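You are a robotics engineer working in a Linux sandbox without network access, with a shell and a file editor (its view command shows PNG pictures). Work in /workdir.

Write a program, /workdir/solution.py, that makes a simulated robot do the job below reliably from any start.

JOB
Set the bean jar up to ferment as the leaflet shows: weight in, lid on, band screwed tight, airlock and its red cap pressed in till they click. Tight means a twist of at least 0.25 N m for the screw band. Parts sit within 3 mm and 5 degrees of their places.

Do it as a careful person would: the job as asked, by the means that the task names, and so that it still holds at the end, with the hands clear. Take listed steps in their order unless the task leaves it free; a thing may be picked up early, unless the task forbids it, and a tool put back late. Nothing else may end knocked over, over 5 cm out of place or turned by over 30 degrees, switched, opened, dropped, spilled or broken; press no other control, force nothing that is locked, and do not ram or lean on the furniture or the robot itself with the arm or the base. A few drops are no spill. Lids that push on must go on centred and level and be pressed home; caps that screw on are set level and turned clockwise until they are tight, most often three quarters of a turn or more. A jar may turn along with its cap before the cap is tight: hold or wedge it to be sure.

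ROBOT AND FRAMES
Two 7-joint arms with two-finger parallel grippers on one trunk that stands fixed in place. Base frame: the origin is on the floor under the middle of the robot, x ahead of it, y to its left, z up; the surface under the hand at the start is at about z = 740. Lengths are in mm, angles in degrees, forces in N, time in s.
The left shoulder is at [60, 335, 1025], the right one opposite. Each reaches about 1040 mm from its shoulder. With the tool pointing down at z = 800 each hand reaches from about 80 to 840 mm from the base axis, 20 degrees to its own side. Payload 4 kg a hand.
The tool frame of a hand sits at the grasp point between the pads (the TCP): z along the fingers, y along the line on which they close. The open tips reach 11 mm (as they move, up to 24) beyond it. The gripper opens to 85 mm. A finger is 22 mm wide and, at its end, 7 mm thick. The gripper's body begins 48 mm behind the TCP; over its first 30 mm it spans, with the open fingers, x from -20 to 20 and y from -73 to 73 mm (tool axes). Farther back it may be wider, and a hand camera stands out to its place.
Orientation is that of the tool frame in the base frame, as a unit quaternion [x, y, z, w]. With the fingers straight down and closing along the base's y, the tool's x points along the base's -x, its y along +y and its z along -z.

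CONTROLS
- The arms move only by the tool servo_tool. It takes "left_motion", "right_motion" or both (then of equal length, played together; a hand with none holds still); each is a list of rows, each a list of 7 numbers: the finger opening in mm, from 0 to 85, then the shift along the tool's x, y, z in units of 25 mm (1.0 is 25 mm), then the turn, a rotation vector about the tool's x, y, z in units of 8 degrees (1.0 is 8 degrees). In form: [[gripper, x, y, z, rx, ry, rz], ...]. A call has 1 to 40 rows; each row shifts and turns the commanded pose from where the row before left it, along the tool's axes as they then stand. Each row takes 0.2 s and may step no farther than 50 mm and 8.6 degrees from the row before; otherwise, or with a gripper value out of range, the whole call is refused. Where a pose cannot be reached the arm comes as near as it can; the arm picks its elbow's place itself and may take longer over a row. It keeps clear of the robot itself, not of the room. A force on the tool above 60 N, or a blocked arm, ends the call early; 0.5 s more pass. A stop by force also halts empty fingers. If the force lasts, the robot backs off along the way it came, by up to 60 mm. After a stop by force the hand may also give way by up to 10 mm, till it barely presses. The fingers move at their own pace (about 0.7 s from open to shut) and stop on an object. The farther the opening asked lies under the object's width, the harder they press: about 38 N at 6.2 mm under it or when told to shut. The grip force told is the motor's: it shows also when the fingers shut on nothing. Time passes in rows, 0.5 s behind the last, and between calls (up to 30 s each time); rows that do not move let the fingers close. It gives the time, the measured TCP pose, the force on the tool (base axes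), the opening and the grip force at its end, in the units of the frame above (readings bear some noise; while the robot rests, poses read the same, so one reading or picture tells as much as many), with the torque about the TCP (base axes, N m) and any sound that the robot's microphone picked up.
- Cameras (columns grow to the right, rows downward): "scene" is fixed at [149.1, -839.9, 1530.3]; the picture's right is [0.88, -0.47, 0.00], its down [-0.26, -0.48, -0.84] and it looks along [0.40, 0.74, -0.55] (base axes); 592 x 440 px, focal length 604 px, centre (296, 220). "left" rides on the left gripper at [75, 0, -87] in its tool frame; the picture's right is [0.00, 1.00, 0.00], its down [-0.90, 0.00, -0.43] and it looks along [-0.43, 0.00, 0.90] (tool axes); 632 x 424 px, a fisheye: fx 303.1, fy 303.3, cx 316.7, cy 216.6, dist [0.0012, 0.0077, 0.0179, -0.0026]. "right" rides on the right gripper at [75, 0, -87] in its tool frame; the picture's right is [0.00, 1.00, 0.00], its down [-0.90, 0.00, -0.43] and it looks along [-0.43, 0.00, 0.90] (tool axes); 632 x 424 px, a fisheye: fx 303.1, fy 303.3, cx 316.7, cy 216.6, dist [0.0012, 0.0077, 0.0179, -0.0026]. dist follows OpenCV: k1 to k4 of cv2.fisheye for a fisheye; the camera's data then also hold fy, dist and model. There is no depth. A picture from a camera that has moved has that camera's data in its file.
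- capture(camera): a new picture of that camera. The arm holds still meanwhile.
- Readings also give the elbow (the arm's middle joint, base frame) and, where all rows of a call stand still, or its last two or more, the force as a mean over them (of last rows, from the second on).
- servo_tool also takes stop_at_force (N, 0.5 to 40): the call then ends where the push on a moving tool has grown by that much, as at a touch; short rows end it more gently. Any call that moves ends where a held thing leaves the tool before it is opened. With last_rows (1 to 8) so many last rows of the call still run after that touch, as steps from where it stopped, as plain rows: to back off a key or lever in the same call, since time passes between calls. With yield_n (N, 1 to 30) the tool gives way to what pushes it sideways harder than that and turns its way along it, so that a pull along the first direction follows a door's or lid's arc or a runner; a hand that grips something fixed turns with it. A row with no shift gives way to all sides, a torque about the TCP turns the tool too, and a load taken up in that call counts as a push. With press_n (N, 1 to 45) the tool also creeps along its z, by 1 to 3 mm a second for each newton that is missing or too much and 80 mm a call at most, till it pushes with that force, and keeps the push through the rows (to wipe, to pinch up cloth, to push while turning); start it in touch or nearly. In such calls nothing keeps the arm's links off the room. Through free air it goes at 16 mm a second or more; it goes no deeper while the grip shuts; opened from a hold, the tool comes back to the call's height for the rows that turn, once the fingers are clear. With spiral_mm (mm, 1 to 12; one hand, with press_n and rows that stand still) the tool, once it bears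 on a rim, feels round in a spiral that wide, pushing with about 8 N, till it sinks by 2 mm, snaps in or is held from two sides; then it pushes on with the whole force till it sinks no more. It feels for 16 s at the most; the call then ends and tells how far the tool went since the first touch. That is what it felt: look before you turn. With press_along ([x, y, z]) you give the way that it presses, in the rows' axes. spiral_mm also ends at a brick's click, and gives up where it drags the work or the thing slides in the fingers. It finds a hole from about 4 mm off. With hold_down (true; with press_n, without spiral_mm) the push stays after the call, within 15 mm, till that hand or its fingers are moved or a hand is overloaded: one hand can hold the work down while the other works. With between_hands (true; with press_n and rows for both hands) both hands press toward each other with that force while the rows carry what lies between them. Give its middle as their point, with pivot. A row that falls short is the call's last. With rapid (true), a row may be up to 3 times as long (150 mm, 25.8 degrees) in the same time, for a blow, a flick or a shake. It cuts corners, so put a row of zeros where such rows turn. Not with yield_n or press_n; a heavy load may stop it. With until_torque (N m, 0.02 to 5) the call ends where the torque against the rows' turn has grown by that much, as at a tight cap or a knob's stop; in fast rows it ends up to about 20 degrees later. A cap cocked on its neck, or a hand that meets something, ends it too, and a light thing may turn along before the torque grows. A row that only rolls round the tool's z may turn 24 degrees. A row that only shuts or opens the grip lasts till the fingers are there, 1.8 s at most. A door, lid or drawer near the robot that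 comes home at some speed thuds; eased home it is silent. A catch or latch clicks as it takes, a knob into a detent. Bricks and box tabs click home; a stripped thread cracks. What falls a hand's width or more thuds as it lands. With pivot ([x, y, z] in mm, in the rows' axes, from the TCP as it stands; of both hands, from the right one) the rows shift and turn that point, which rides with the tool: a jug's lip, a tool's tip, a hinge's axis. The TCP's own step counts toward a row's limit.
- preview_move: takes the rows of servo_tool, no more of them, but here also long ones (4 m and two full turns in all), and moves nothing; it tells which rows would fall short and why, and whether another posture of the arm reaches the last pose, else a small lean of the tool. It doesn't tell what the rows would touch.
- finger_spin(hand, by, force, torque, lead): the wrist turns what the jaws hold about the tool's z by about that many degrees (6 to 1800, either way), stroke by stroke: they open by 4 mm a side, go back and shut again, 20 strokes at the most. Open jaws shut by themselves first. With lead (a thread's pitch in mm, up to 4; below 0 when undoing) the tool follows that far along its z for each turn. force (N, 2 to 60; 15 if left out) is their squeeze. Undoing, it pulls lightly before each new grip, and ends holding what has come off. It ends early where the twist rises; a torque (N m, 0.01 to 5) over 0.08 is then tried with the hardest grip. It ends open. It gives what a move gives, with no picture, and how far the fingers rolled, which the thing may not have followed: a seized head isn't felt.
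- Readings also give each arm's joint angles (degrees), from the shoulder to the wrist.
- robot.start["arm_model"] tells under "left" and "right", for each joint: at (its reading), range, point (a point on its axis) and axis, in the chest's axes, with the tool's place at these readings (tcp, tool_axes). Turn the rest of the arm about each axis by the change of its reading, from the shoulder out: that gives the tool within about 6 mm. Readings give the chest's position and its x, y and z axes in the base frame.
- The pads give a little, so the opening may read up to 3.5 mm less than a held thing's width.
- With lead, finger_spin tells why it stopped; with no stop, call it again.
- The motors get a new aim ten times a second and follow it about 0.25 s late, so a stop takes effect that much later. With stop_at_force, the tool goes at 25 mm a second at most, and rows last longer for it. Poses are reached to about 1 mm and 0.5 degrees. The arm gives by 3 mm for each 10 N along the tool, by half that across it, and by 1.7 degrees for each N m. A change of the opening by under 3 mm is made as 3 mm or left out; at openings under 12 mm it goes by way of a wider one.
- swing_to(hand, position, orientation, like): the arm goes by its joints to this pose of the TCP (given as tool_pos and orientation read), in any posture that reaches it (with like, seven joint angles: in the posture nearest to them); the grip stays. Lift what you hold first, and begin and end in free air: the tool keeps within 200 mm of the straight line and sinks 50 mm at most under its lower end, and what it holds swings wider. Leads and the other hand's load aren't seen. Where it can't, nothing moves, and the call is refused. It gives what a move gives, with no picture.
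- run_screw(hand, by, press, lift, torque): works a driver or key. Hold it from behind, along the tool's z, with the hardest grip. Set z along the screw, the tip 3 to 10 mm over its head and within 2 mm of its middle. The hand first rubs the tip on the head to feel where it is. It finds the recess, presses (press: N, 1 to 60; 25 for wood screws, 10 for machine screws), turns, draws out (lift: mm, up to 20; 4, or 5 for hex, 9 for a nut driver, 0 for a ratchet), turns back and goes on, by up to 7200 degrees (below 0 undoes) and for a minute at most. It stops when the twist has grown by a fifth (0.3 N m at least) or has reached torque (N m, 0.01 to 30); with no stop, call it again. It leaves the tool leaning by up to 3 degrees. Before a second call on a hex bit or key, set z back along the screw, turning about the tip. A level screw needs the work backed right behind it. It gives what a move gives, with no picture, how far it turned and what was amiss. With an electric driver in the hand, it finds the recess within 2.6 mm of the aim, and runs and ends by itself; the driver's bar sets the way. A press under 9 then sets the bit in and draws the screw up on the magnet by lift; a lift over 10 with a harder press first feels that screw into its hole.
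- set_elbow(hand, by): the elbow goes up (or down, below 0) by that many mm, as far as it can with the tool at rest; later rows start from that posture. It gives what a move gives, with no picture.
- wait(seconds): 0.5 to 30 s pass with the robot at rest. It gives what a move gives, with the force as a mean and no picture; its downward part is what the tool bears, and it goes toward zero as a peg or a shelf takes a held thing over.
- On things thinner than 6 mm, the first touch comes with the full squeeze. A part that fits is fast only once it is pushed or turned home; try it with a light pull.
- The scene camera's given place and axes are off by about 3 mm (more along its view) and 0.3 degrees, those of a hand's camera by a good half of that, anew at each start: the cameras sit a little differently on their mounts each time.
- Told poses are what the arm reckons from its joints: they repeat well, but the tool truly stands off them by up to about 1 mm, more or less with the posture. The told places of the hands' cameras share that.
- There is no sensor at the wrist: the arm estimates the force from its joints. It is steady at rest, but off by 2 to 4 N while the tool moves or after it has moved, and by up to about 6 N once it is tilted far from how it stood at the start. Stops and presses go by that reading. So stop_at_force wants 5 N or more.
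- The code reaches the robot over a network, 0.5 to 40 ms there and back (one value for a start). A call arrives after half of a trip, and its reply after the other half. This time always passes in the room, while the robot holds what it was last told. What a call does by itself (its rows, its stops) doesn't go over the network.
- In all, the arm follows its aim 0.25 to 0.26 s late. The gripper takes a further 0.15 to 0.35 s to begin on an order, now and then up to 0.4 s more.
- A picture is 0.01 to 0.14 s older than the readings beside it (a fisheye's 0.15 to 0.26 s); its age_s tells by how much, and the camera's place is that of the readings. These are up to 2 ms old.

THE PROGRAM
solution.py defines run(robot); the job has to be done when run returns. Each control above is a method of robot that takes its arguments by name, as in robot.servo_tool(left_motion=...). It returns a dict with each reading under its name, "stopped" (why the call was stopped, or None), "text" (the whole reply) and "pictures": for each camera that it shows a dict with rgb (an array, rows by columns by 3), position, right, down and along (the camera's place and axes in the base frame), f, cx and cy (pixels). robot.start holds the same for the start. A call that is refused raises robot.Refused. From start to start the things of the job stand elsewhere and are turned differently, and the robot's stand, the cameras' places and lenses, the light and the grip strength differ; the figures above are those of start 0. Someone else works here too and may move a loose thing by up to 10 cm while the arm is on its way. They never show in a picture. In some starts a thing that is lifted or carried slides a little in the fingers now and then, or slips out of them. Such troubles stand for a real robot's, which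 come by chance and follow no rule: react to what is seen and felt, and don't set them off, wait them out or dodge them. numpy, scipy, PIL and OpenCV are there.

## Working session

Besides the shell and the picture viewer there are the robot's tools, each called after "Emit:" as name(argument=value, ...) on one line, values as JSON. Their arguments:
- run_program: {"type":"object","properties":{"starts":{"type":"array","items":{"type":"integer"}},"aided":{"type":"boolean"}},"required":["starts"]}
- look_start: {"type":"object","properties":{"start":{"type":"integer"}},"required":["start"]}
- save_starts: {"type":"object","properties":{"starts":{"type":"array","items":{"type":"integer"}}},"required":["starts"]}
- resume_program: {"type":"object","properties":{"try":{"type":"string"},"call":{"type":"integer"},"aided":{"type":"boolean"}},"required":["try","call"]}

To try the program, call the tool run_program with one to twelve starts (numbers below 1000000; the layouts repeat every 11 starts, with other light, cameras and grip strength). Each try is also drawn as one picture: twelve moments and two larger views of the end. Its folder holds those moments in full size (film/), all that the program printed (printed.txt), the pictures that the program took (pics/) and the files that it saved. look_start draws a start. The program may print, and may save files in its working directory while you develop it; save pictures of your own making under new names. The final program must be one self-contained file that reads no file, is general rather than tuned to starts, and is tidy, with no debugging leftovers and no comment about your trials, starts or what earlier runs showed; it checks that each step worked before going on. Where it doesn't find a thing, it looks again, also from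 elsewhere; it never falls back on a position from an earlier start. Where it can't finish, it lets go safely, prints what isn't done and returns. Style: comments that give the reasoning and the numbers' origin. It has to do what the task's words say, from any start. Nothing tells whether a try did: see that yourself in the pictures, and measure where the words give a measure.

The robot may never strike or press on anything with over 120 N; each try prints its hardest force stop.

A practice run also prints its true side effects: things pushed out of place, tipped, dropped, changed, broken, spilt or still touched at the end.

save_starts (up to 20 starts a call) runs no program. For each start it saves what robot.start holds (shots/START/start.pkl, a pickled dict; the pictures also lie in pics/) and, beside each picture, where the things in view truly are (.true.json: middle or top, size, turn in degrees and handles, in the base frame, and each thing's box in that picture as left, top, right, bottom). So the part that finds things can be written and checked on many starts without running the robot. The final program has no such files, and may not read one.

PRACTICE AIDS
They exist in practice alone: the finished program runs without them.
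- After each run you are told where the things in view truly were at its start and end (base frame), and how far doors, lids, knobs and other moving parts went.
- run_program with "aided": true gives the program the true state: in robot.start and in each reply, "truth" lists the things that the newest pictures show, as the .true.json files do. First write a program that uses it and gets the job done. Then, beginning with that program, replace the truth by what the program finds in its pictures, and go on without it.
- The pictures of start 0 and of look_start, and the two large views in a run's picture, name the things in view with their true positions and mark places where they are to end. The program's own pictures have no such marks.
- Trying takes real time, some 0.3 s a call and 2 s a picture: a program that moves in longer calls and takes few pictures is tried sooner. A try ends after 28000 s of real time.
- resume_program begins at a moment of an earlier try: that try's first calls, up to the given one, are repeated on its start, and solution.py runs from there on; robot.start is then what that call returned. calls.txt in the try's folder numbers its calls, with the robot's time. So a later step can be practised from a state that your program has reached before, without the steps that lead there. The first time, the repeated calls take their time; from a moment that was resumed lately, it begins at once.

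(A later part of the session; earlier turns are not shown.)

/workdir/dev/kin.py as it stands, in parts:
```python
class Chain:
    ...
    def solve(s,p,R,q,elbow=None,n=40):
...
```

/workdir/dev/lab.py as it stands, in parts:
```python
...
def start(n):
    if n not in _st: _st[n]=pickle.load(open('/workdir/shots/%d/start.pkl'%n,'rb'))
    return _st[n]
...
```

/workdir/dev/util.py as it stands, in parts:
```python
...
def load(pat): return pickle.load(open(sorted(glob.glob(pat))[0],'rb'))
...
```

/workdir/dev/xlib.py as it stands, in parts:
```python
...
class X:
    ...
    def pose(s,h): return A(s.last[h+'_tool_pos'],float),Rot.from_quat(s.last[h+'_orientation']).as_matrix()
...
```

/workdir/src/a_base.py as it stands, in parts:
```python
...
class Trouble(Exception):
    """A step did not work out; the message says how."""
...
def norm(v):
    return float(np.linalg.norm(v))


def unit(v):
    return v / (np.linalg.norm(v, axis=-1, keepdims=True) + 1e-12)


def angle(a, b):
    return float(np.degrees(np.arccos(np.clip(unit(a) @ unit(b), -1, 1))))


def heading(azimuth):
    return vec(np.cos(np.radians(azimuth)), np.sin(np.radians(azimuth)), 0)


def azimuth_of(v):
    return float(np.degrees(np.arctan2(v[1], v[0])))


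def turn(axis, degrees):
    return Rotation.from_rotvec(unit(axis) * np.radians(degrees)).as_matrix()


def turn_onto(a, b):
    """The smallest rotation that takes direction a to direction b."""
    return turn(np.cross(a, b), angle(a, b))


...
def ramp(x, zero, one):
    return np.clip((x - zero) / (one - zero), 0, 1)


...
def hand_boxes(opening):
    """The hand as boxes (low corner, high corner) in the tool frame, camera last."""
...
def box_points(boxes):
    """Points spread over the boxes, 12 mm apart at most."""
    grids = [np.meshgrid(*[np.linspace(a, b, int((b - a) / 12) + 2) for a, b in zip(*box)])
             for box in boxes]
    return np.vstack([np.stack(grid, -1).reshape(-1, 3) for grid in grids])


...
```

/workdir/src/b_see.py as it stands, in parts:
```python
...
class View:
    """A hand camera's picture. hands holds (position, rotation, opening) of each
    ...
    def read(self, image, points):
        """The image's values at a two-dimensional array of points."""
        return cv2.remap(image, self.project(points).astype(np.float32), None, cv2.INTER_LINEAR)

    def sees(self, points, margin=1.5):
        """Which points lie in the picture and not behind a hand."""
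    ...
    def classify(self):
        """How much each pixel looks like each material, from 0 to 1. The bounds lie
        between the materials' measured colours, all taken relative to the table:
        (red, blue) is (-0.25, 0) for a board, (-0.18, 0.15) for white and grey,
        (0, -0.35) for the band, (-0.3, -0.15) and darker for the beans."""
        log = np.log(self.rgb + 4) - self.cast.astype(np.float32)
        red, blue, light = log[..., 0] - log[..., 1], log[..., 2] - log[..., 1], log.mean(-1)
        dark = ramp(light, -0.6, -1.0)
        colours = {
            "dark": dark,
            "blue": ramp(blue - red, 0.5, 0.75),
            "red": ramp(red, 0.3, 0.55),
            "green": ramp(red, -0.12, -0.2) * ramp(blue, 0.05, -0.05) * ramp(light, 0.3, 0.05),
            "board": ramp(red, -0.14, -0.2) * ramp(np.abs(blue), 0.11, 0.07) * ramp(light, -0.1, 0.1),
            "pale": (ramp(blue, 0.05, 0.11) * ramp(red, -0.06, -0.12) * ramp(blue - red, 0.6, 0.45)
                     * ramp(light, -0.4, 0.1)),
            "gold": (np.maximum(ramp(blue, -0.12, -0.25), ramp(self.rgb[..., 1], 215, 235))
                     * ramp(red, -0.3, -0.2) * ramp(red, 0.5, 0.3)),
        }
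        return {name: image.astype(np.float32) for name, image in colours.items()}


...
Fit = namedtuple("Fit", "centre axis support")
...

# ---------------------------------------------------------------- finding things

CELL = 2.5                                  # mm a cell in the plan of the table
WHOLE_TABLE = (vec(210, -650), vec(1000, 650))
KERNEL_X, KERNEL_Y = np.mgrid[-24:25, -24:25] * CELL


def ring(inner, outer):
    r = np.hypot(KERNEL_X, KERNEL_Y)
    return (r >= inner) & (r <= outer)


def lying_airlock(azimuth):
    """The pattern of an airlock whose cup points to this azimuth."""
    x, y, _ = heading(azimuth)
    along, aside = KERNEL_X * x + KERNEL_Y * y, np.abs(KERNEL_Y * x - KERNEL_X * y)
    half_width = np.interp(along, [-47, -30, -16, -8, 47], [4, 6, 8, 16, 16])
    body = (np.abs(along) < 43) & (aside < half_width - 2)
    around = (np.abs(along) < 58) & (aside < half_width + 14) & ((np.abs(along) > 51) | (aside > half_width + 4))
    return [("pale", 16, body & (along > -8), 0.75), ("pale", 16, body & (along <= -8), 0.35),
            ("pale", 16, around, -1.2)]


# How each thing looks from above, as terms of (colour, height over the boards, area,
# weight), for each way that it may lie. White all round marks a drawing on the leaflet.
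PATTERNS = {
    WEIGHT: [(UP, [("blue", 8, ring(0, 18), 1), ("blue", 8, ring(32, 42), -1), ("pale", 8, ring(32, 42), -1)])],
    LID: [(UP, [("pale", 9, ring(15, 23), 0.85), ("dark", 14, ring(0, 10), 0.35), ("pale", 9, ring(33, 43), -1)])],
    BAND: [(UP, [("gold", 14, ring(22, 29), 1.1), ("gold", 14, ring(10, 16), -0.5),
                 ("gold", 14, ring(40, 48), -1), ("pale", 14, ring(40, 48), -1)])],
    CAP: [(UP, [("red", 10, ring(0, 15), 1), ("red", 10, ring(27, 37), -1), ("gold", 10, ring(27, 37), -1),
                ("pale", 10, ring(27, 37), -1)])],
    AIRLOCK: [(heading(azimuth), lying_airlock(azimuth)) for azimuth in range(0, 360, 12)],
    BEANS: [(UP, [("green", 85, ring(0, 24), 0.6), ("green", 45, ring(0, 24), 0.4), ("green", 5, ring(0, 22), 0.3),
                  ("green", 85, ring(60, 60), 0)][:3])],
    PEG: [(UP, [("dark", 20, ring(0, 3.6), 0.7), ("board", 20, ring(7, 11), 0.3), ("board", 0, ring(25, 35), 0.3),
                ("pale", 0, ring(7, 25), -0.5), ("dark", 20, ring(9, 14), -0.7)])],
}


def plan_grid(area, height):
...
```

```bash
cd /workdir; python3 - <<'E'
s=open('src/b_see.py').read()
s=s.replace('''            "gold": (np.maximum(ramp(blue, -0.12, -0.25), ramp(self.rgb[..., 1], 215, 235))
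                     * ramp(red, -0.3, -0.2) * ramp(red, 0.5, 0.3)),
''','''            # Where the band mirrors a lamp it is plain white.
            "gold": np.maximum(ramp(blue, -0.12, -0.25) * ramp(red, -0.25, -0.15) * ramp(red, 0.5, 0.3),
                               ramp(self.rgb[..., :2].min(-1), 220, 238)),
''')
a=s.index('# ---------------------------------------------------------------- finding things')
s=s[:a]+'''# ---------------------------------------------------------------- finding things

CELL = 2.5                                  # mm a cell in a plan of the table
PAD = 24                                    # cells from a pattern's middle to its edge
WHOLE_TABLE = (vec(210, -650), vec(1000, 650))
KERNEL_X, KERNEL_Y = np.mgrid[-PAD:PAD + 1, -PAD:PAD + 1] * CELL


def ring(inner, outer):
    r = np.hypot(KERNEL_X, KERNEL_Y)
    return (r >= inner) & (r <= outer)


def lying_airlock(azimuth):
    """The pattern of an airlock whose cup points to this azimuth."""
    x, y, _ = heading(azimuth)
    along, aside = KERNEL_X * x + KERNEL_Y * y, np.abs(KERNEL_Y * x - KERNEL_X * y)
    outside = aside - np.interp(along, [-47, -30, -16, -8, 47], [4, 6, 8, 16, 16])
    body = (np.abs(along) < 43) & (outside < -2)
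    border = (np.abs(along) < 58) & (outside < 14) & ((np.abs(along) > 51) | (outside > 4))
    return [("pale", 16, body & (along > -8), 0.75), ("pale", 16, body & (along <= -8), 0.35),
            ("pale", 16, border, -1.2), ("dark", 16, body, -1)]


# How each thing looks from above, for each way that its axis may point: terms of
# (colour, height over the boards, area, weight) that add up to about 1 on a match.
PATTERNS = {
    WEIGHT: [(UP, [("blue", 8, ring(0, 18), 1), ("blue", 8, ring(32, 42), -1)])],
    LID: [(UP, [("pale", 9, ring(15, 23), 0.85), ("dark", 14, ring(0, 10), 0.35), ("pale", 9, ring(33, 43), -1)])],
    BAND: [(UP, [("gold", 14, ring(22, 29), 1.1), ("gold", 14, ring(10, 16), -0.6), ("gold", 14, ring(40, 48), -1)])],
    CAP: [(UP, [("red", 10, ring(0, 15), 1), ("red", 10, ring(27, 37), -1), ("gold", 10, ring(27, 37), -1)])],
    AIRLOCK: [(heading(azimuth), lying_airlock(azimuth)) for azimuth in range(0, 360, 12)],
    BEANS: [(UP, [("green", 85, ring(0, 24), 0.6), ("green", 45, ring(0, 24), 0.4), ("green", 5, ring(0, 22), 0.3)])],
    PEG: [(UP, [("dark", 20, ring(0, 4), 0.8), ("board", 20, ring(7, 10), 0.2), ("board", 0, ring(25, 35), 0.2),
                ("pale", 0, ring(7, 25), -0.5), ("dark", 20, ring(8, 13), -0.8)])],
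}


def around(place, reach):
    return place[:2] - reach, place[:2] + reach


class Plan:
    """What some views show of an area of the table, laid out as seen from above.
    jar is where the jar stands, if it is in the way rather than looked for."""

    def __init__(self, views, area=WHOLE_TABLE, jar=None):
        self.views, self.jar, self.layers = views, jar, {}
        low, high = area[0] - PAD * CELL, area[1] + PAD * CELL
        x, y = np.mgrid[low[0]:high[0]:CELL, low[1]:high[1]:CELL]
        self.ground = np.stack([x, y, np.full(x.shape, BOARD)], -1)
        self.paper = {}
        for view in views:
            # The leaflet shows every part again. It is where half of a 90 mm square
            # is white; the lid, the largest white part, fills a quarter of one.
            white, seen = (cv2.blur(layer, (36, 36)) for layer in self.lay_out(view, "pale", 0))
            self.paper[view] = white > 0.45 * seen + 0.05

    def lay_out(self, view, colour, height):
        """A colour's share at each cell of a level plane, and whether the cell is seen."""
        grid = self.ground + height * UP
        coarse = grid[::2, ::2]
        seen = view.sees(coarse, 4)
        if self.jar is not None:
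            for z in np.arange(TABLE + 20, min(TABLE + 240, view.eye[2]), 20):
                passing = view.eye + (coarse - view.eye) * (view.eye[2] - z) / (view.eye[2] - BOARD - height)
                seen &= np.linalg.norm((passing - self.jar)[..., :2], axis=-1) > (34 if z < TABLE + 150 else 21)
        seen = seen.repeat(2, 0).repeat(2, 1)[:len(grid), :grid.shape[1]].astype(np.float32)
        return view.read(view.colours[colour], grid) * seen, seen

    def layer(self, view, colour, height):
        if (view, colour, height) not in self.layers:
            self.layers[view, colour, height] = self.lay_out(view, colour, height)
        return self.layers[view, colour, height]

    def find(self, shape, not_at=()):
        """Roughly where the thing lies, and how well it matches there, over all views."""
        allowed = np.zeros(self.ground.shape[:2], bool)
        allowed[PAD:-PAD, PAD:-PAD] = True
        for place in not_at:
            allowed &= np.linalg.norm((self.ground - place)[..., :2], axis=-1) > 30
        off_paper = {view: 1 - cv2.dilate(paper.astype(np.float32), np.ones((7, 7)))
                     for view, paper in self.paper.items()}
        best = None
        for axis, terms in PATTERNS[shape]:
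            total, count = 0, 0.15
            for view in self.views:
                score, trust = 0, None
                for colour, height, mask, weight in terms:
                    kernel = (mask / mask.sum()).astype(np.float32)
                    share, seen = (cv2.filter2D(layer, -1, kernel) for layer in self.layer(view, colour, height))
                    score = score + weight * share / (seen + 0.02)
                    if trust is None:
                        trust = ramp(seen, 0.4, 0.9) * off_paper[view]
                total, count = total + score * trust, count + trust
            score = 1.15 * total / count * allowed
            cell = np.unravel_index(score.argmax(), score.shape)
            if best is None or score[cell] > best.support:
                rise = shape.radius if shape is AIRLOCK else shape.height / 2
                foot = TABLE if shape is BEANS else BOARD
                best = Fit(vec(*self.ground[cell][:2], foot + rise), axis, float(score[cell]))
        return best

    def boards(self):
        """Points on the boards. They are convex, which fills in what parts and shadows hide."""
        share, seen = np.sum([self.layer(view, "board", 0) for view in self.views], 0)
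        mask = cv2.morphologyEx((share > 0.5 * seen + 0.1).astype(np.uint8), cv2.MORPH_OPEN, np.ones((5, 5)))
        filled = np.zeros_like(mask)
        for contour in cv2.findContours(mask, cv2.RETR_EXTERNAL, cv2.CHAIN_APPROX_SIMPLE)[0]:
            cv2.fillConvexPoly(filled, cv2.convexHull(contour), 1)
        return self.ground[::2, ::2][filled[::2, ::2] > 0]

    def leaflet(self):
        """Points on the leaflet, which leans back from its foot by 0.73 mm a mm up to 265 mm."""
        paper = np.any(list(self.paper.values()), 0)
        columns = [(paper[:, j].argmax(), j) for j in range(0, paper.shape[1], 4) if paper[:, j].any()]
        foot = np.array([self.ground[cell] - [8, 0, 8] for cell in columns]).reshape(-1, 3)
        # White nearer than the boards' middle is the robot's own arm.
        return np.vstack([foot[foot[:, 0] > 700] + [0.73 * rise, 0, rise] for rise in range(0, 270, 10)])
'''
open('src/b_see.py','w').write(s)
E
cat > src/c_arm.py <<'E'


# ---------------------------------------------------------------- the arms

UPPER_ARM, FOREARM, WRIST_TO_TCP = 420.8, 314.4, 309.0
REACH = UPPER_ARM + FOREARM - 14            # shoulder to wrist, short of a stretched elbow


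class Chain:
    """An arm's kinematics, from the robot's own model of it."""

    def __init__(self, model, chest, chest_axes):
        self.at, self.range = np.array(model["at"], float), np.array(model["range"], float)
        self.points = chest + np.array(model["point"], float) @ chest_axes
        self.axes = unit(np.array(model["axis"], float) @ chest_axes)
        self.tcp = chest + np.array(model["tcp"], float) @ chest_axes
        self.tool = Rotation.from_matrix((np.array(model["tool_axes"], float) @ chest_axes).T).as_matrix()
        self.shoulder = self.points[1]
        self.roll_sign = np.sign(self.axes[6] @ self.tool[:, 2])

    def forward(self, joints):
        """The tool's pose, and a point and the axis of each joint."""
        turns = Rotation.from_rotvec(self.axes * np.radians(joints - self.at)[:, None]).as_matrix()
        rotation, origin, points, axes = np.eye(3), np.zeros(3), np.empty((7, 3)), np.empty((7, 3))
        for i in range(7):
            points[i], axes[i] = rotation @ self.points[i] + origin, rotation @ self.axes[i]
            rotation = rotation @ turns[i]
            origin = points[i] - rotation @ self.points[i]
        return rotation @ self.tcp + origin, rotation @ self.tool, points, axes

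    def stretch(self, position, rotation):
        return norm(position - WRIST_TO_TCP * rotation[:, 2] - self.shoulder)

    def elbow(self, position, rotation):
        """The elbow's place when it is 15 degrees off its highest, well clear of the table."""
        line = position - WRIST_TO_TCP * rotation[:, 2] - self.shoulder
        along = (UPPER_ARM ** 2 - FOREARM ** 2 + norm(line) ** 2) / (2 * norm(line))
        line = unit(line)
        out = turn(line, -15 * np.sign(self.shoulder[1])) @ unit(UP - line * line[2])
        return self.shoulder + along * line + np.sqrt(max(UPPER_ARM ** 2 - along ** 2, 0)) * out

    def posture(self, position, rotation):
        """Joint angles for the pose with that elbow, or None. Of the two ways to bend
        the wrist, the one that leaves its rolling joints more room is taken."""
        if not 255 < self.stretch(position, rotation) < REACH + 4:
            return None
        elbow, joints = self.elbow(position, rotation), vec(0, 40, -15, 100, 0, 30, 0)
        for _ in range(80):
            at, facing, points, axes = self.forward(joints)
            side = unit(np.cross(points[5] - points[1], points[3] - points[1]))
            error = np.r_[position - at, 300 * Rotation.from_matrix(rotation @ facing.T).as_rotvec(),
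                          side @ (elbow - points[3])]
            if np.abs(error).max() < 0.5:
                ways = [(way + 180) % 360 - 180
                        for way in (joints, joints * [1, 1, 1, 1, 1, -1, 1] + [0, 0, 0, 0, 180, 0, 180])]
                joints = min(ways, key=lambda way: max(abs(way[4]) + 40, abs(way[6])))
                return joints if abs(joints[5]) < self.range[5, 1] - 3 else None
            jacobian = np.vstack([np.cross(axes, at - points).T, 300 * axes.T,
                                  np.cross(axes, points[3] - points) @ side * (np.arange(7) < 3)])
            change = np.degrees(jacobian.T @ np.linalg.solve(jacobian @ jacobian.T + 100 * np.eye(7), error))
            joints = joints + change * min(1, 25 / np.abs(change).max())
        return None


class Arm:
    """One arm with its hand and camera. position, rotation and opening are what it was
    last told; rows add to these, not to the measured pose."""

    def __init__(self, robot, readings, side):
        self.robot, self.readings, self.side = robot, readings, side
        self.chain = Chain(robot.start["arm_model"][side], np.array(readings["chest position"], float),
                           np.array(readings["chest axes"], float))
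        self.outward = float(np.sign(self.chain.shoulder[1]))
        self.position, self.rotation, _ = self.measured()
        self.opening = 85.0
        self.mount_error, self.cast, self.other = np.zeros(3), None, None
        self.load = None                    # (shape, its pose in the tool frame) of what is held
        self.clicked = False

    def reading(self, name):
        return np.array(self.readings[f"{self.side}_{name}"], float)

    def measured(self):
        return (self.reading("tool_pos"), Rotation.from_quat(self.reading("orientation")).as_matrix(),
                float(self.reading("gripper_width")))

    def call(self, control, **arguments):
        try:
            reply = getattr(self.robot, control)(**arguments)
        except self.robot.Refused as refusal:
            raise Trouble(f"the robot refused a move of the {self.side} arm: {refusal}") from None
        self.readings.update(reply)
        self.clicked |= any(word in str(reply.get("heard")) for word in ("snap", "click"))
        return reply

    def take_over(self):
        """After a call that ended on its own, the arm is told to be where it is."""
        self.position, self.rotation, _ = self.measured()

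    def look(self):
        # A picture is up to 0.26 s old, so the arm has to have been at rest that long.
        self.call("wait", seconds=0.5)
        picture = self.call("capture", camera=self.side)["pictures"][self.side]
        return View(picture, [self.measured(), self.other.measured()], self.mount_error, self.cast)

    def within_reach(self, position, rotation):
        """The position, drawn level toward the shoulder as far as it has to be."""
        while self.chain.stretch(position, rotation) > REACH:
            inward = (self.chain.shoulder - position + WRIST_TO_TCP * rotation[:, 2]) * FLAT
            if norm(inward) < 10:
                break
            position = position + 3 * unit(inward)
        return position

    def roll_to(self, position, rotation):
        """How far to roll about the tool's z on the way to this pose: the way round
        that keeps the last joint within its range."""
        leaned = turn_onto(self.rotation[:, 2], rotation[:, 2]) @ self.rotation
        roll = azimuth_of(leaned.T @ rotation[:, 0])
        goal = self.chain.posture(position, rotation) if abs(roll) > 20 else None
        if goal is None:
            return roll
        now = self.reading("joint angles")
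        last = (goal[6] + (0 if goal[5] * now[5] > 0 else 180) + 180) % 360 - 180
        wanted = self.chain.roll_sign * (last - now[6])
        return min((roll, roll - 360, roll + 360), key=lambda way: abs(way - wanted))

    def course(self, corners, rotation, step=40.0):
        """Poses a row apart through the corners, with the turn spread over the level
        part of the way. A row may turn 8.6 degrees."""
        lean_axis = np.cross(self.rotation[:, 2], rotation[:, 2])
        lean, roll = angle(self.rotation[:, 2], rotation[:, 2]), self.roll_to(corners[-1], rotation)
        corners = [self.position, *corners]
        legs = np.diff(corners, axis=0)
        shares = np.linalg.norm(legs * FLAT, axis=1) + 1e-3 * np.linalg.norm(legs, axis=1) + 1e-9
        shares /= shares.sum()
        poses, done = [], 0.0
        for corner, leg, share in zip(corners, legs, shares):
            rows = int(max(norm(leg) / step, share * np.hypot(lean, roll) / 7.5) + 0.999) or 1
            for part in np.arange(1, rows + 1) / rows:
                t = done + share * part
                facing = turn(lean_axis, lean * t) @ self.rotation @ turn(UP, roll * t)
                poses.append((corner + leg * part, facing))
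            done += share
        return poses

    def follow(self, poses, touch=None, pressing=False):
        """Runs through the poses. With touch (N) it ends at a contact and tells whether it did."""
        for first in range(0, len(poses), 40):
            rows = []
            for position, rotation in poses[first:first + 40]:
                shift = (position - self.position) @ self.rotation / 25
                twist = Rotation.from_matrix(self.rotation.T @ rotation).as_rotvec(degrees=True) / 8
                rows.append([float(value) for value in (self.opening, *shift, *twist)])
                self.position, self.rotation = position, rotation
            arguments = {f"{self.side}_motion": rows, **({"stop_at_force": touch} if touch else {})}
            try:
                stopped = self.call("servo_tool", **arguments)["stopped"]
            except Trouble:
                self.take_over()
                raise
            if stopped:
                self.take_over()
                if touch and "force" in stopped:
                    return True
                raise Trouble(f"the {self.side} arm was stopped: {stopped}")
        # At 3 mm for 10 N, a push just short of a touch leaves the tool that far behind.
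        position, rotation, _ = self.measured()
        off = norm(position - self.position) > 6 or angle(rotation[:, 2], self.rotation[:, 2]) > 4
        if off and not pressing:
            self.take_over()
            if not touch:
                raise Trouble(f"the {self.side} arm did not get where it was sent")
        return off

    def move(self, position, rotation=None, step=40.0, **options):
        return self.follow(self.course([position], self.rotation if rotation is None else rotation, step), **options)

    def shift(self, by, step=20.0, **options):
        return self.move(self.position + by, step=step, **options)

    def fingers(self, opening):
        """Opens or shuts the hand and gives the width that it came to."""
        self.opening = float(min(opening, 85))
        if opening > 0:
            self.load = None
        self.follow([(self.position, self.rotation)], pressing=True)
        return self.measured()[2]

    def swing(self, position, rotation):
        """To the pose by the joints. Between fingers down and fingers level, rows would
        let the elbow sink onto the table."""
        joints = self.chain.posture(position, rotation)
        if joints is None:
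            raise Trouble(f"the {self.side} arm has no posture for its next step")
        reply = self.call("swing_to", hand=self.side, position=position.tolist(), like=joints.tolist(),
                          orientation=Rotation.from_matrix(rotation).as_quat().tolist())
        self.take_over()
        if reply["stopped"] or norm(self.position - position) > 8:
            raise Trouble(f"the {self.side} arm was stopped in a swing: {reply['stopped']}")

    def mind_elbow(self):
        """Rows let the elbow wander round the line from shoulder to wrist; this brings it back up."""
        sag = self.chain.elbow(self.position, self.rotation)[2] - self.reading("elbow")[2]
        if sag > 40:
            self.call("set_elbow", hand=self.side, by=float(sag))

    def is_level(self):
        return self.rotation[2, 2] > -0.45

    def holding(self):
        """The pose of what is held, in the base frame."""
        position, rotation, _ = self.measured()
        return Pose(position + rotation @ self.load[1].centre, rotation @ self.load[1].axis)

    def hold(self, shape, pose):
        position, rotation, _ = self.measured()
        self.load = shape, Pose((pose.centre - position) @ rotation, pose.axis @ rotation)

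    def cloud(self):
        position, rotation, opening = self.measured()
        return position + box_points(hand_boxes(opening)) @ rotation.T


def clearance(boxes, position, rotation, points):
    """How near the boxes of a hand at this pose come to any of the points (60 at most)."""
    local = (points - position) @ rotation
    local = local[((local > boxes[:, 0].min(0) - 60) & (local < boxes[:, 1].max(0) + 60)).all(1)]
    if not len(local):
        return 60.0
    outside = np.maximum(boxes[:, :1] - local, local - boxes[:, 1:])
    gaps = np.linalg.norm(np.maximum(outside, 0), axis=2) + np.minimum(outside.max(2), 0)
    return float(min(gaps.min(), 60.0))


def lowest(boxes, position, rotation):
    """The height of the lowest corner of the boxes."""
    return position[2] + (boxes * rotation[2]).min(1).sum(1).min()
E
```

```text
(no output)
```

```bash
cd /workdir && ls -la . src dev && cat b.sh last.sh && cat src/a_base.py
```

```text
.:
total 60
drwxr-xr-x  9 agent agent 4096 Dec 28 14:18 .
drwxr-xr-x 22 root  root  4096 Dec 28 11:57 ..
-rwxr-xr-x  1 agent agent   44 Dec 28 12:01 b.sh
drwxr-xr-x  2 agent agent 4096 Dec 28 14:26 dev
-rwxr-xr-x  1 agent agent   92 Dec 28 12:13 last.sh
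-rw-r--r--  1 agent agent  637 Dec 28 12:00 mont.py
drwxr-xr-x  2 agent agent 4096 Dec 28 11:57 pics
drwxr-xr-x 17 agent agent 4096 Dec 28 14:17 runs
drwxr-xr-x 42 agent agent 4096 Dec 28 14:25 shots
-rw-r--r--  1 agent agent 8405 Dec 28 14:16 solution.py
drwxr-xr-x  2 agent agent 4096 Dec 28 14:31 src
drwxr-xr-x  3 agent agent 4096 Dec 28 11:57 start0
drwxr-xr-x  2 agent agent 4096 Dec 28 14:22 view

dev:
total 108
drwxr-xr-x 2 agent agent 4096 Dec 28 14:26 .
drwxr-xr-x 9 agent agent 4096 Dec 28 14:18 ..
-rw-r--r-- 1 agent agent 1432 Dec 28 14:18 cs.py
-rw-r--r-- 1 agent agent  912 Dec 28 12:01 e1.py
-rw-r--r-- 1 agent agent 2128 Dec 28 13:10 e10.py
-rw-r--r-- 1 agent agent 2737 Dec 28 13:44 e11.py
-rw-r--r-- 1 agent agent 1526 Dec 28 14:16 e12.py
-rw-r--r-- 1 agent agent 1255 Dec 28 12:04 e2.py
-rw-r--r-- 1 agent agent 1808 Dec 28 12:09 e3.py
-rw-r--r-- 1 agent agent 2197 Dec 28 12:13 e4.py
-rw-r--r-- 1 agent agent  685 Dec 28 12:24 e5.py
-rw-r--r-- 1 agent agent  952 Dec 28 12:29 e6.py
-rw-r--r-- 1 agent agent 1471 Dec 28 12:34 e7.py
-rw-r--r-- 1 agent agent 1076 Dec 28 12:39 e8.py
-rw-r--r-- 1 agent agent 2462 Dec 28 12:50 e9.py
-rw-r--r-- 1 agent agent 1151 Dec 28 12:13 k1.py
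-rw-r--r-- 1 agent agent 2129 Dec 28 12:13 kin.py
-rw-r--r-- 1 agent agent 1561 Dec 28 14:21 lab.py
-rw-r--r-- 1 agent agent 1478 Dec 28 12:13 model9.py
-rw-r--r-- 1 agent agent  429 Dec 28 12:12 show.py
-rw-r--r-- 1 agent agent  853 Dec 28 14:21 t1.py
-rw-r--r-- 1 agent agent  665 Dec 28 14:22 t2.py
-rw-r--r-- 1 agent agent 1011 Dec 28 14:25 t3.py
-rw-r--r-- 1 agent agent  765 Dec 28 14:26 t4.py
-rw-r--r-- 1 agent agent 1807 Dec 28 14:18 util.py
-rw-r--r-- 1 agent agent  898 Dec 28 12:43 v.py
-rw-r--r-- 1 agent agent 3272 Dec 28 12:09 xlib.py

src:
total 52
drwxr-xr-x 2 agent agent  4096 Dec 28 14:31 .
drwxr-xr-x 9 agent agent  4096 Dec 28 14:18 ..
-rw-r--r-- 1 agent agent  9714 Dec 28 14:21 a_base.py
-rw-r--r-- 1 agent agent 19629 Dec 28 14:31 b_see.py
-rw-r--r-- 1 agent agent 12221 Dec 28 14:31 c_arm.py
#!/bin/bash
cat "$@" > /workdir/solution.py
#!/bin/bash
cut -c1-${2:-260} $(ls -d /workdir/runs/*|tail -1)/printed.txt | head -${1:-60}
"""Sets a jar of beans up to ferment: weight, lid, screw band, airlock, red cap.

Lengths are in mm, angles in degrees, forces in N; places are in the base frame.
"""
from collections import namedtuple

import cv2
import numpy as np
from scipy.ndimage import gaussian_filter1d, uniform_filter1d
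from scipy.spatial.transform import Rotation

TABLE = 740.0            # height of the table top
BOARD = TABLE + 8        # top of the two boards that the parts lie on
UP = np.array([0.0, 0.0, 1.0])
FLAT = np.array([1.0, 1.0, 0.0])

# A round thing's place: its middle and its axis, from its foot to its top.
Pose = namedtuple("Pose", "centre axis")


class Trouble(Exception):
    """A step did not work out; the message says how."""


# ---------------------------------------------------------------- geometry

def vec(*values):
    return np.array(values, float)


def norm(v):
    return float(np.linalg.norm(v))


def unit(v):
    return v / (np.linalg.norm(v, axis=-1, keepdims=True) + 1e-12)


def angle(a, b):
    return float(np.degrees(np.arccos(np.clip(unit(a) @ unit(b), -1, 1))))


def heading(azimuth):
    return vec(np.cos(np.radians(azimuth)), np.sin(np.radians(azimuth)), 0)


def azimuth_of(v):
    return float(np.degrees(np.arctan2(v[1], v[0])))


def turn(axis, degrees):
    return Rotation.from_rotvec(unit(axis) * np.radians(degrees)).as_matrix()


def turn_onto(a, b):
    """The smallest rotation that takes direction a to direction b."""
    return turn(np.cross(a, b), angle(a, b))


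def frame_of(axis):
    """A right-handed frame (in columns) whose z is the given axis."""
    x = unit(np.cross(np.eye(3)[np.argmin(np.abs(axis))], axis))
    return np.column_stack([x, np.cross(axis, x), axis])


def tool_frame(camera_side, lean=0.0, toward=0.0):
    """Fingers down with the camera (the tool's x) on the side of one azimuth,
    then leaned so that the fingers point toward another."""
    x = heading(camera_side)
    return turn(heading(toward - 90), lean) @ np.column_stack([x, np.cross(-UP, x), -UP])


def ramp(x, zero, one):
    return np.clip((x - zero) / (one - zero), 0, 1)


# ---------------------------------------------------------------- the hand

def tip_reach(opening):
    """How far the finger tips reach past the TCP: 11 open and 24 shut, on the
    arc of the 57 mm links that carry them."""
    return -32.85 + np.sqrt(57.15 ** 2 - (opening / 2 - 5.85) ** 2)


def hand_boxes(opening):
    """The hand as boxes (low corner, high corner) in the tool frame, camera last."""
    y, z = opening / 2, tip_reach(opening)
    finger = [(11, y, y + 7.5, z - 38, z),                    # pad
              (7.5, y + 7, y + 13, z - 40, z - 6),            # its backing
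              (20, y + 1, y + 30, -75, z - 38),               # knuckle
              (14, y + 20, min(73, y + 56), -90, z - 45)]     # outer link
    boxes = []
    for half, inner, outer, back, front in finger:
        boxes += [[(-half, inner, back), (half, outer, front)],
                  [(-half, -outer, back), (half, -inner, front)]]
    boxes += [[(-20, -45, -70), (20, 45, -58)],               # palm
              [(-38, -45, -170), (38, 45, -68)],              # body
              [(-57, -20, -120), (-30, 20, -80)],             # cable block
              [(-46, -46, -340), (46, 46, -150)],             # wrist
              [(30, -46, -170), (83, 46, -133)],              # housing behind the camera
              [(35, -16, -114), (99, 16, -79)]]               # camera
    return np.array(boxes, float)


def box_points(boxes):
    """Points spread over the boxes, 12 mm apart at most."""
    grids = [np.meshgrid(*[np.linspace(a, b, int((b - a) / 12) + 2) for a, b in zip(*box)])
             for box in boxes]
    return np.vstack([np.stack(grid, -1).reshape(-1, 3) for grid in grids])


# ---------------------------------------------------------------- the things

class Shape:
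    """A solid of revolution. Its outline lists (radius, height) anticlockwise from
    the foot. Above dark_from it is black; colour None stands for clear glass."""

    def __init__(self, name, colour, outline, dark_from=np.inf):
        self.name, self.colour = name, colour
        self.corners = np.array(outline, float)
        self.radius, self.height = self.corners.max(0)
        self.corners[:, 1] -= self.height / 2
        self.dark_from = dark_from - self.height / 2
        self.faces = np.roll(self.corners, -1, 0) - self.corners
        self.normals = unit(self.faces[:, ::-1] * [1, -1])
        self.dark = self.corners[:, 1] + self.faces[:, 1] / 2 > self.dark_from
        # The section, in 0.1 mm cells, is shrunk a little: a ray that only
        # grazes the surface must count as free.
        cells = np.round((self.corners + [0, self.height / 2 + 1]) * 10).astype(np.int32)
        section = np.zeros((int(self.height * 10) + 21, int(self.radius * 10) + 11), np.uint8)
        self.section = cv2.erode(cv2.fillPoly(section, [cells], 1), np.ones((7, 7))) > 0
        rings = [(i, a) for i, (r, _) in enumerate(self.corners) if r > 0
                 for a in np.linspace(0, 2 * np.pi, max(16, int(r * 2.5)), endpoint=False)]
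        self.ring, self.ring_angle = (np.array(column) for column in zip(*rings))
        walls = [(i, t) for i, face in enumerate(self.faces) if face[1] > 0.9
                 for t in np.linspace(0, 1, 2 * int(norm(face) / 2.5 + 1) + 1)[1::2]]
        self.wall, self.wall_part = (np.array(column) for column in zip(*walls))

    @staticmethod
    def spin(flat, angles):
        return np.column_stack([flat[:, 0] * np.cos(angles), flat[:, 0] * np.sin(angles), flat[:, 1]])

    def inside(self, points):
        r = (np.hypot(points[..., 0], points[..., 1]) * 10).astype(int)
        h = ((points[..., 2] + self.height / 2 + 1) * 10).astype(int)
        rows, columns = self.section.shape
        return self.section[np.clip(h, 0, rows - 1), np.minimum(r, columns - 1)]

    def edges(self, eye):
        """The edges seen from eye, all in the shape's own frame: points, directions
        across the edge (away from its face), whether that face is black, and
        whether the other side has another colour."""
        # Rings, where two faces meet.
        i, a = self.ring, self.ring_angle
        points = self.spin(self.corners[i], a)
        after, before = (np.sum(self.spin(self.normals[j], a) * (eye - points), 1) > 0
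                         for j in (i, i - 1))
        into_face = self.spin(np.where(after[:, None], self.faces[i], -self.faces[i - 1]), a)
        across = unit(np.cross(np.column_stack([-np.sin(a), np.cos(a), 0 * a]), eye - points))
        across *= -np.sign(np.sum(across * into_face, 1))[:, None]
        keep = after | before
        found = [(points[keep], across[keep], self.dark[np.where(after, i, i - 1)][keep],
                  (after & before)[keep], (self.dark[i] != self.dark[i - 1])[keep])]
        # Flanks, where the line of sight grazes a wall.
        flat = self.corners[self.wall] + self.faces[self.wall] * self.wall_part[:, None]
        normal = self.normals[self.wall]
        cos = (flat[:, 0] - normal[:, 1] * (eye[2] - flat[:, 1]) / normal[:, 0]) / (norm(eye[:2]) + 1e-9)
        keep = np.abs(cos) < 1
        no = np.zeros(keep.sum(), bool)
        for side in (1, -1):
            a = np.arctan2(eye[1], eye[0]) + side * np.arccos(cos[keep])
            found.append((self.spin(flat[keep], a), self.spin(normal[keep], a),
                          self.dark[self.wall][keep], no, no))
        points, across, dark, crease, two_tone = (np.concatenate(column) for column in zip(*found))
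        steps = np.arange(1, np.hypot(2 * self.radius, self.height), 1.5)[:, None]
        toward_eye = unit(eye - points)[:, None] * steps
        seen = ~self.inside(points[:, None] + toward_eye).any(1)
        behind = (points + 0.7 * across)[:, None] - toward_eye
        hit = self.inside(behind)
        hit_dark = behind[np.arange(len(points)), hit.argmax(1), 2] > self.dark_from + 0.1
        contrast = np.where(crease, two_tone, ~hit.any(1) | (hit_dark != dark))
        return points[seen], across[seen], dark[seen], contrast[seen]

    def cloud(self, pose):
        """Points on the surface, 4 mm apart, for keeping the hand clear of it."""
        flat = np.vstack([corner + face * t for corner, face in zip(self.corners, self.faces)
                          for t in np.arange(0, 1, 4 / norm(face))])
        angles = np.linspace(0, 2 * np.pi, int(self.radius * 1.5), endpoint=False)
        points = self.spin(np.repeat(flat, len(angles), 0), np.tile(angles, len(flat)))
        return pose.centre + points @ frame_of(pose.axis).T


# The outlines were measured in close side views of the parts.
WEIGHT = Shape("weight", "blue", [(0, 0), (20.5, 0), (22, 1.5), (22, 8), (20, 10), (7, 10),
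                                  (7, 24), (5, 26), (0, 26)])
LID = Shape("lid", "pale", [(5.5, 0), (20, 0), (23, 6), (26, 6), (26, 9), (10, 9), (10, 23),
                            (5.5, 23)], dark_from=9)
BAND = Shape("screw band", "gold", [(28, 0), (30, 0), (30.5, 17), (29.5, 18), (21, 18), (21, 16),
                                    (28, 16)])
AIRLOCK = Shape("airlock", "pale", [(0, 0), (4.5, 0), (4.5, 17.5), (8, 17.5), (8, 30.5), (16, 38.5),
                                    (16, 93), (14, 93), (14, 40), (0, 40)])
CAP = Shape("red cap", "red", [(17, 0), (19, 0), (19, 14), (18, 15), (0, 15), (0, 13), (17, 13)])
BEANS = Shape("jar", "green", [(0, 0), (29, 0), (29, 100), (0, 100)])
JAR = Shape("jar", None, [(0, 0), (31, 0), (31, 108), (26, 118), (26, 135), (23.5, 135),
                          (23.5, 100), (0, 100)])
PEG = Shape("peg", "dark", [(0, 0), (11, 0), (11, 20), (0, 20)])
```

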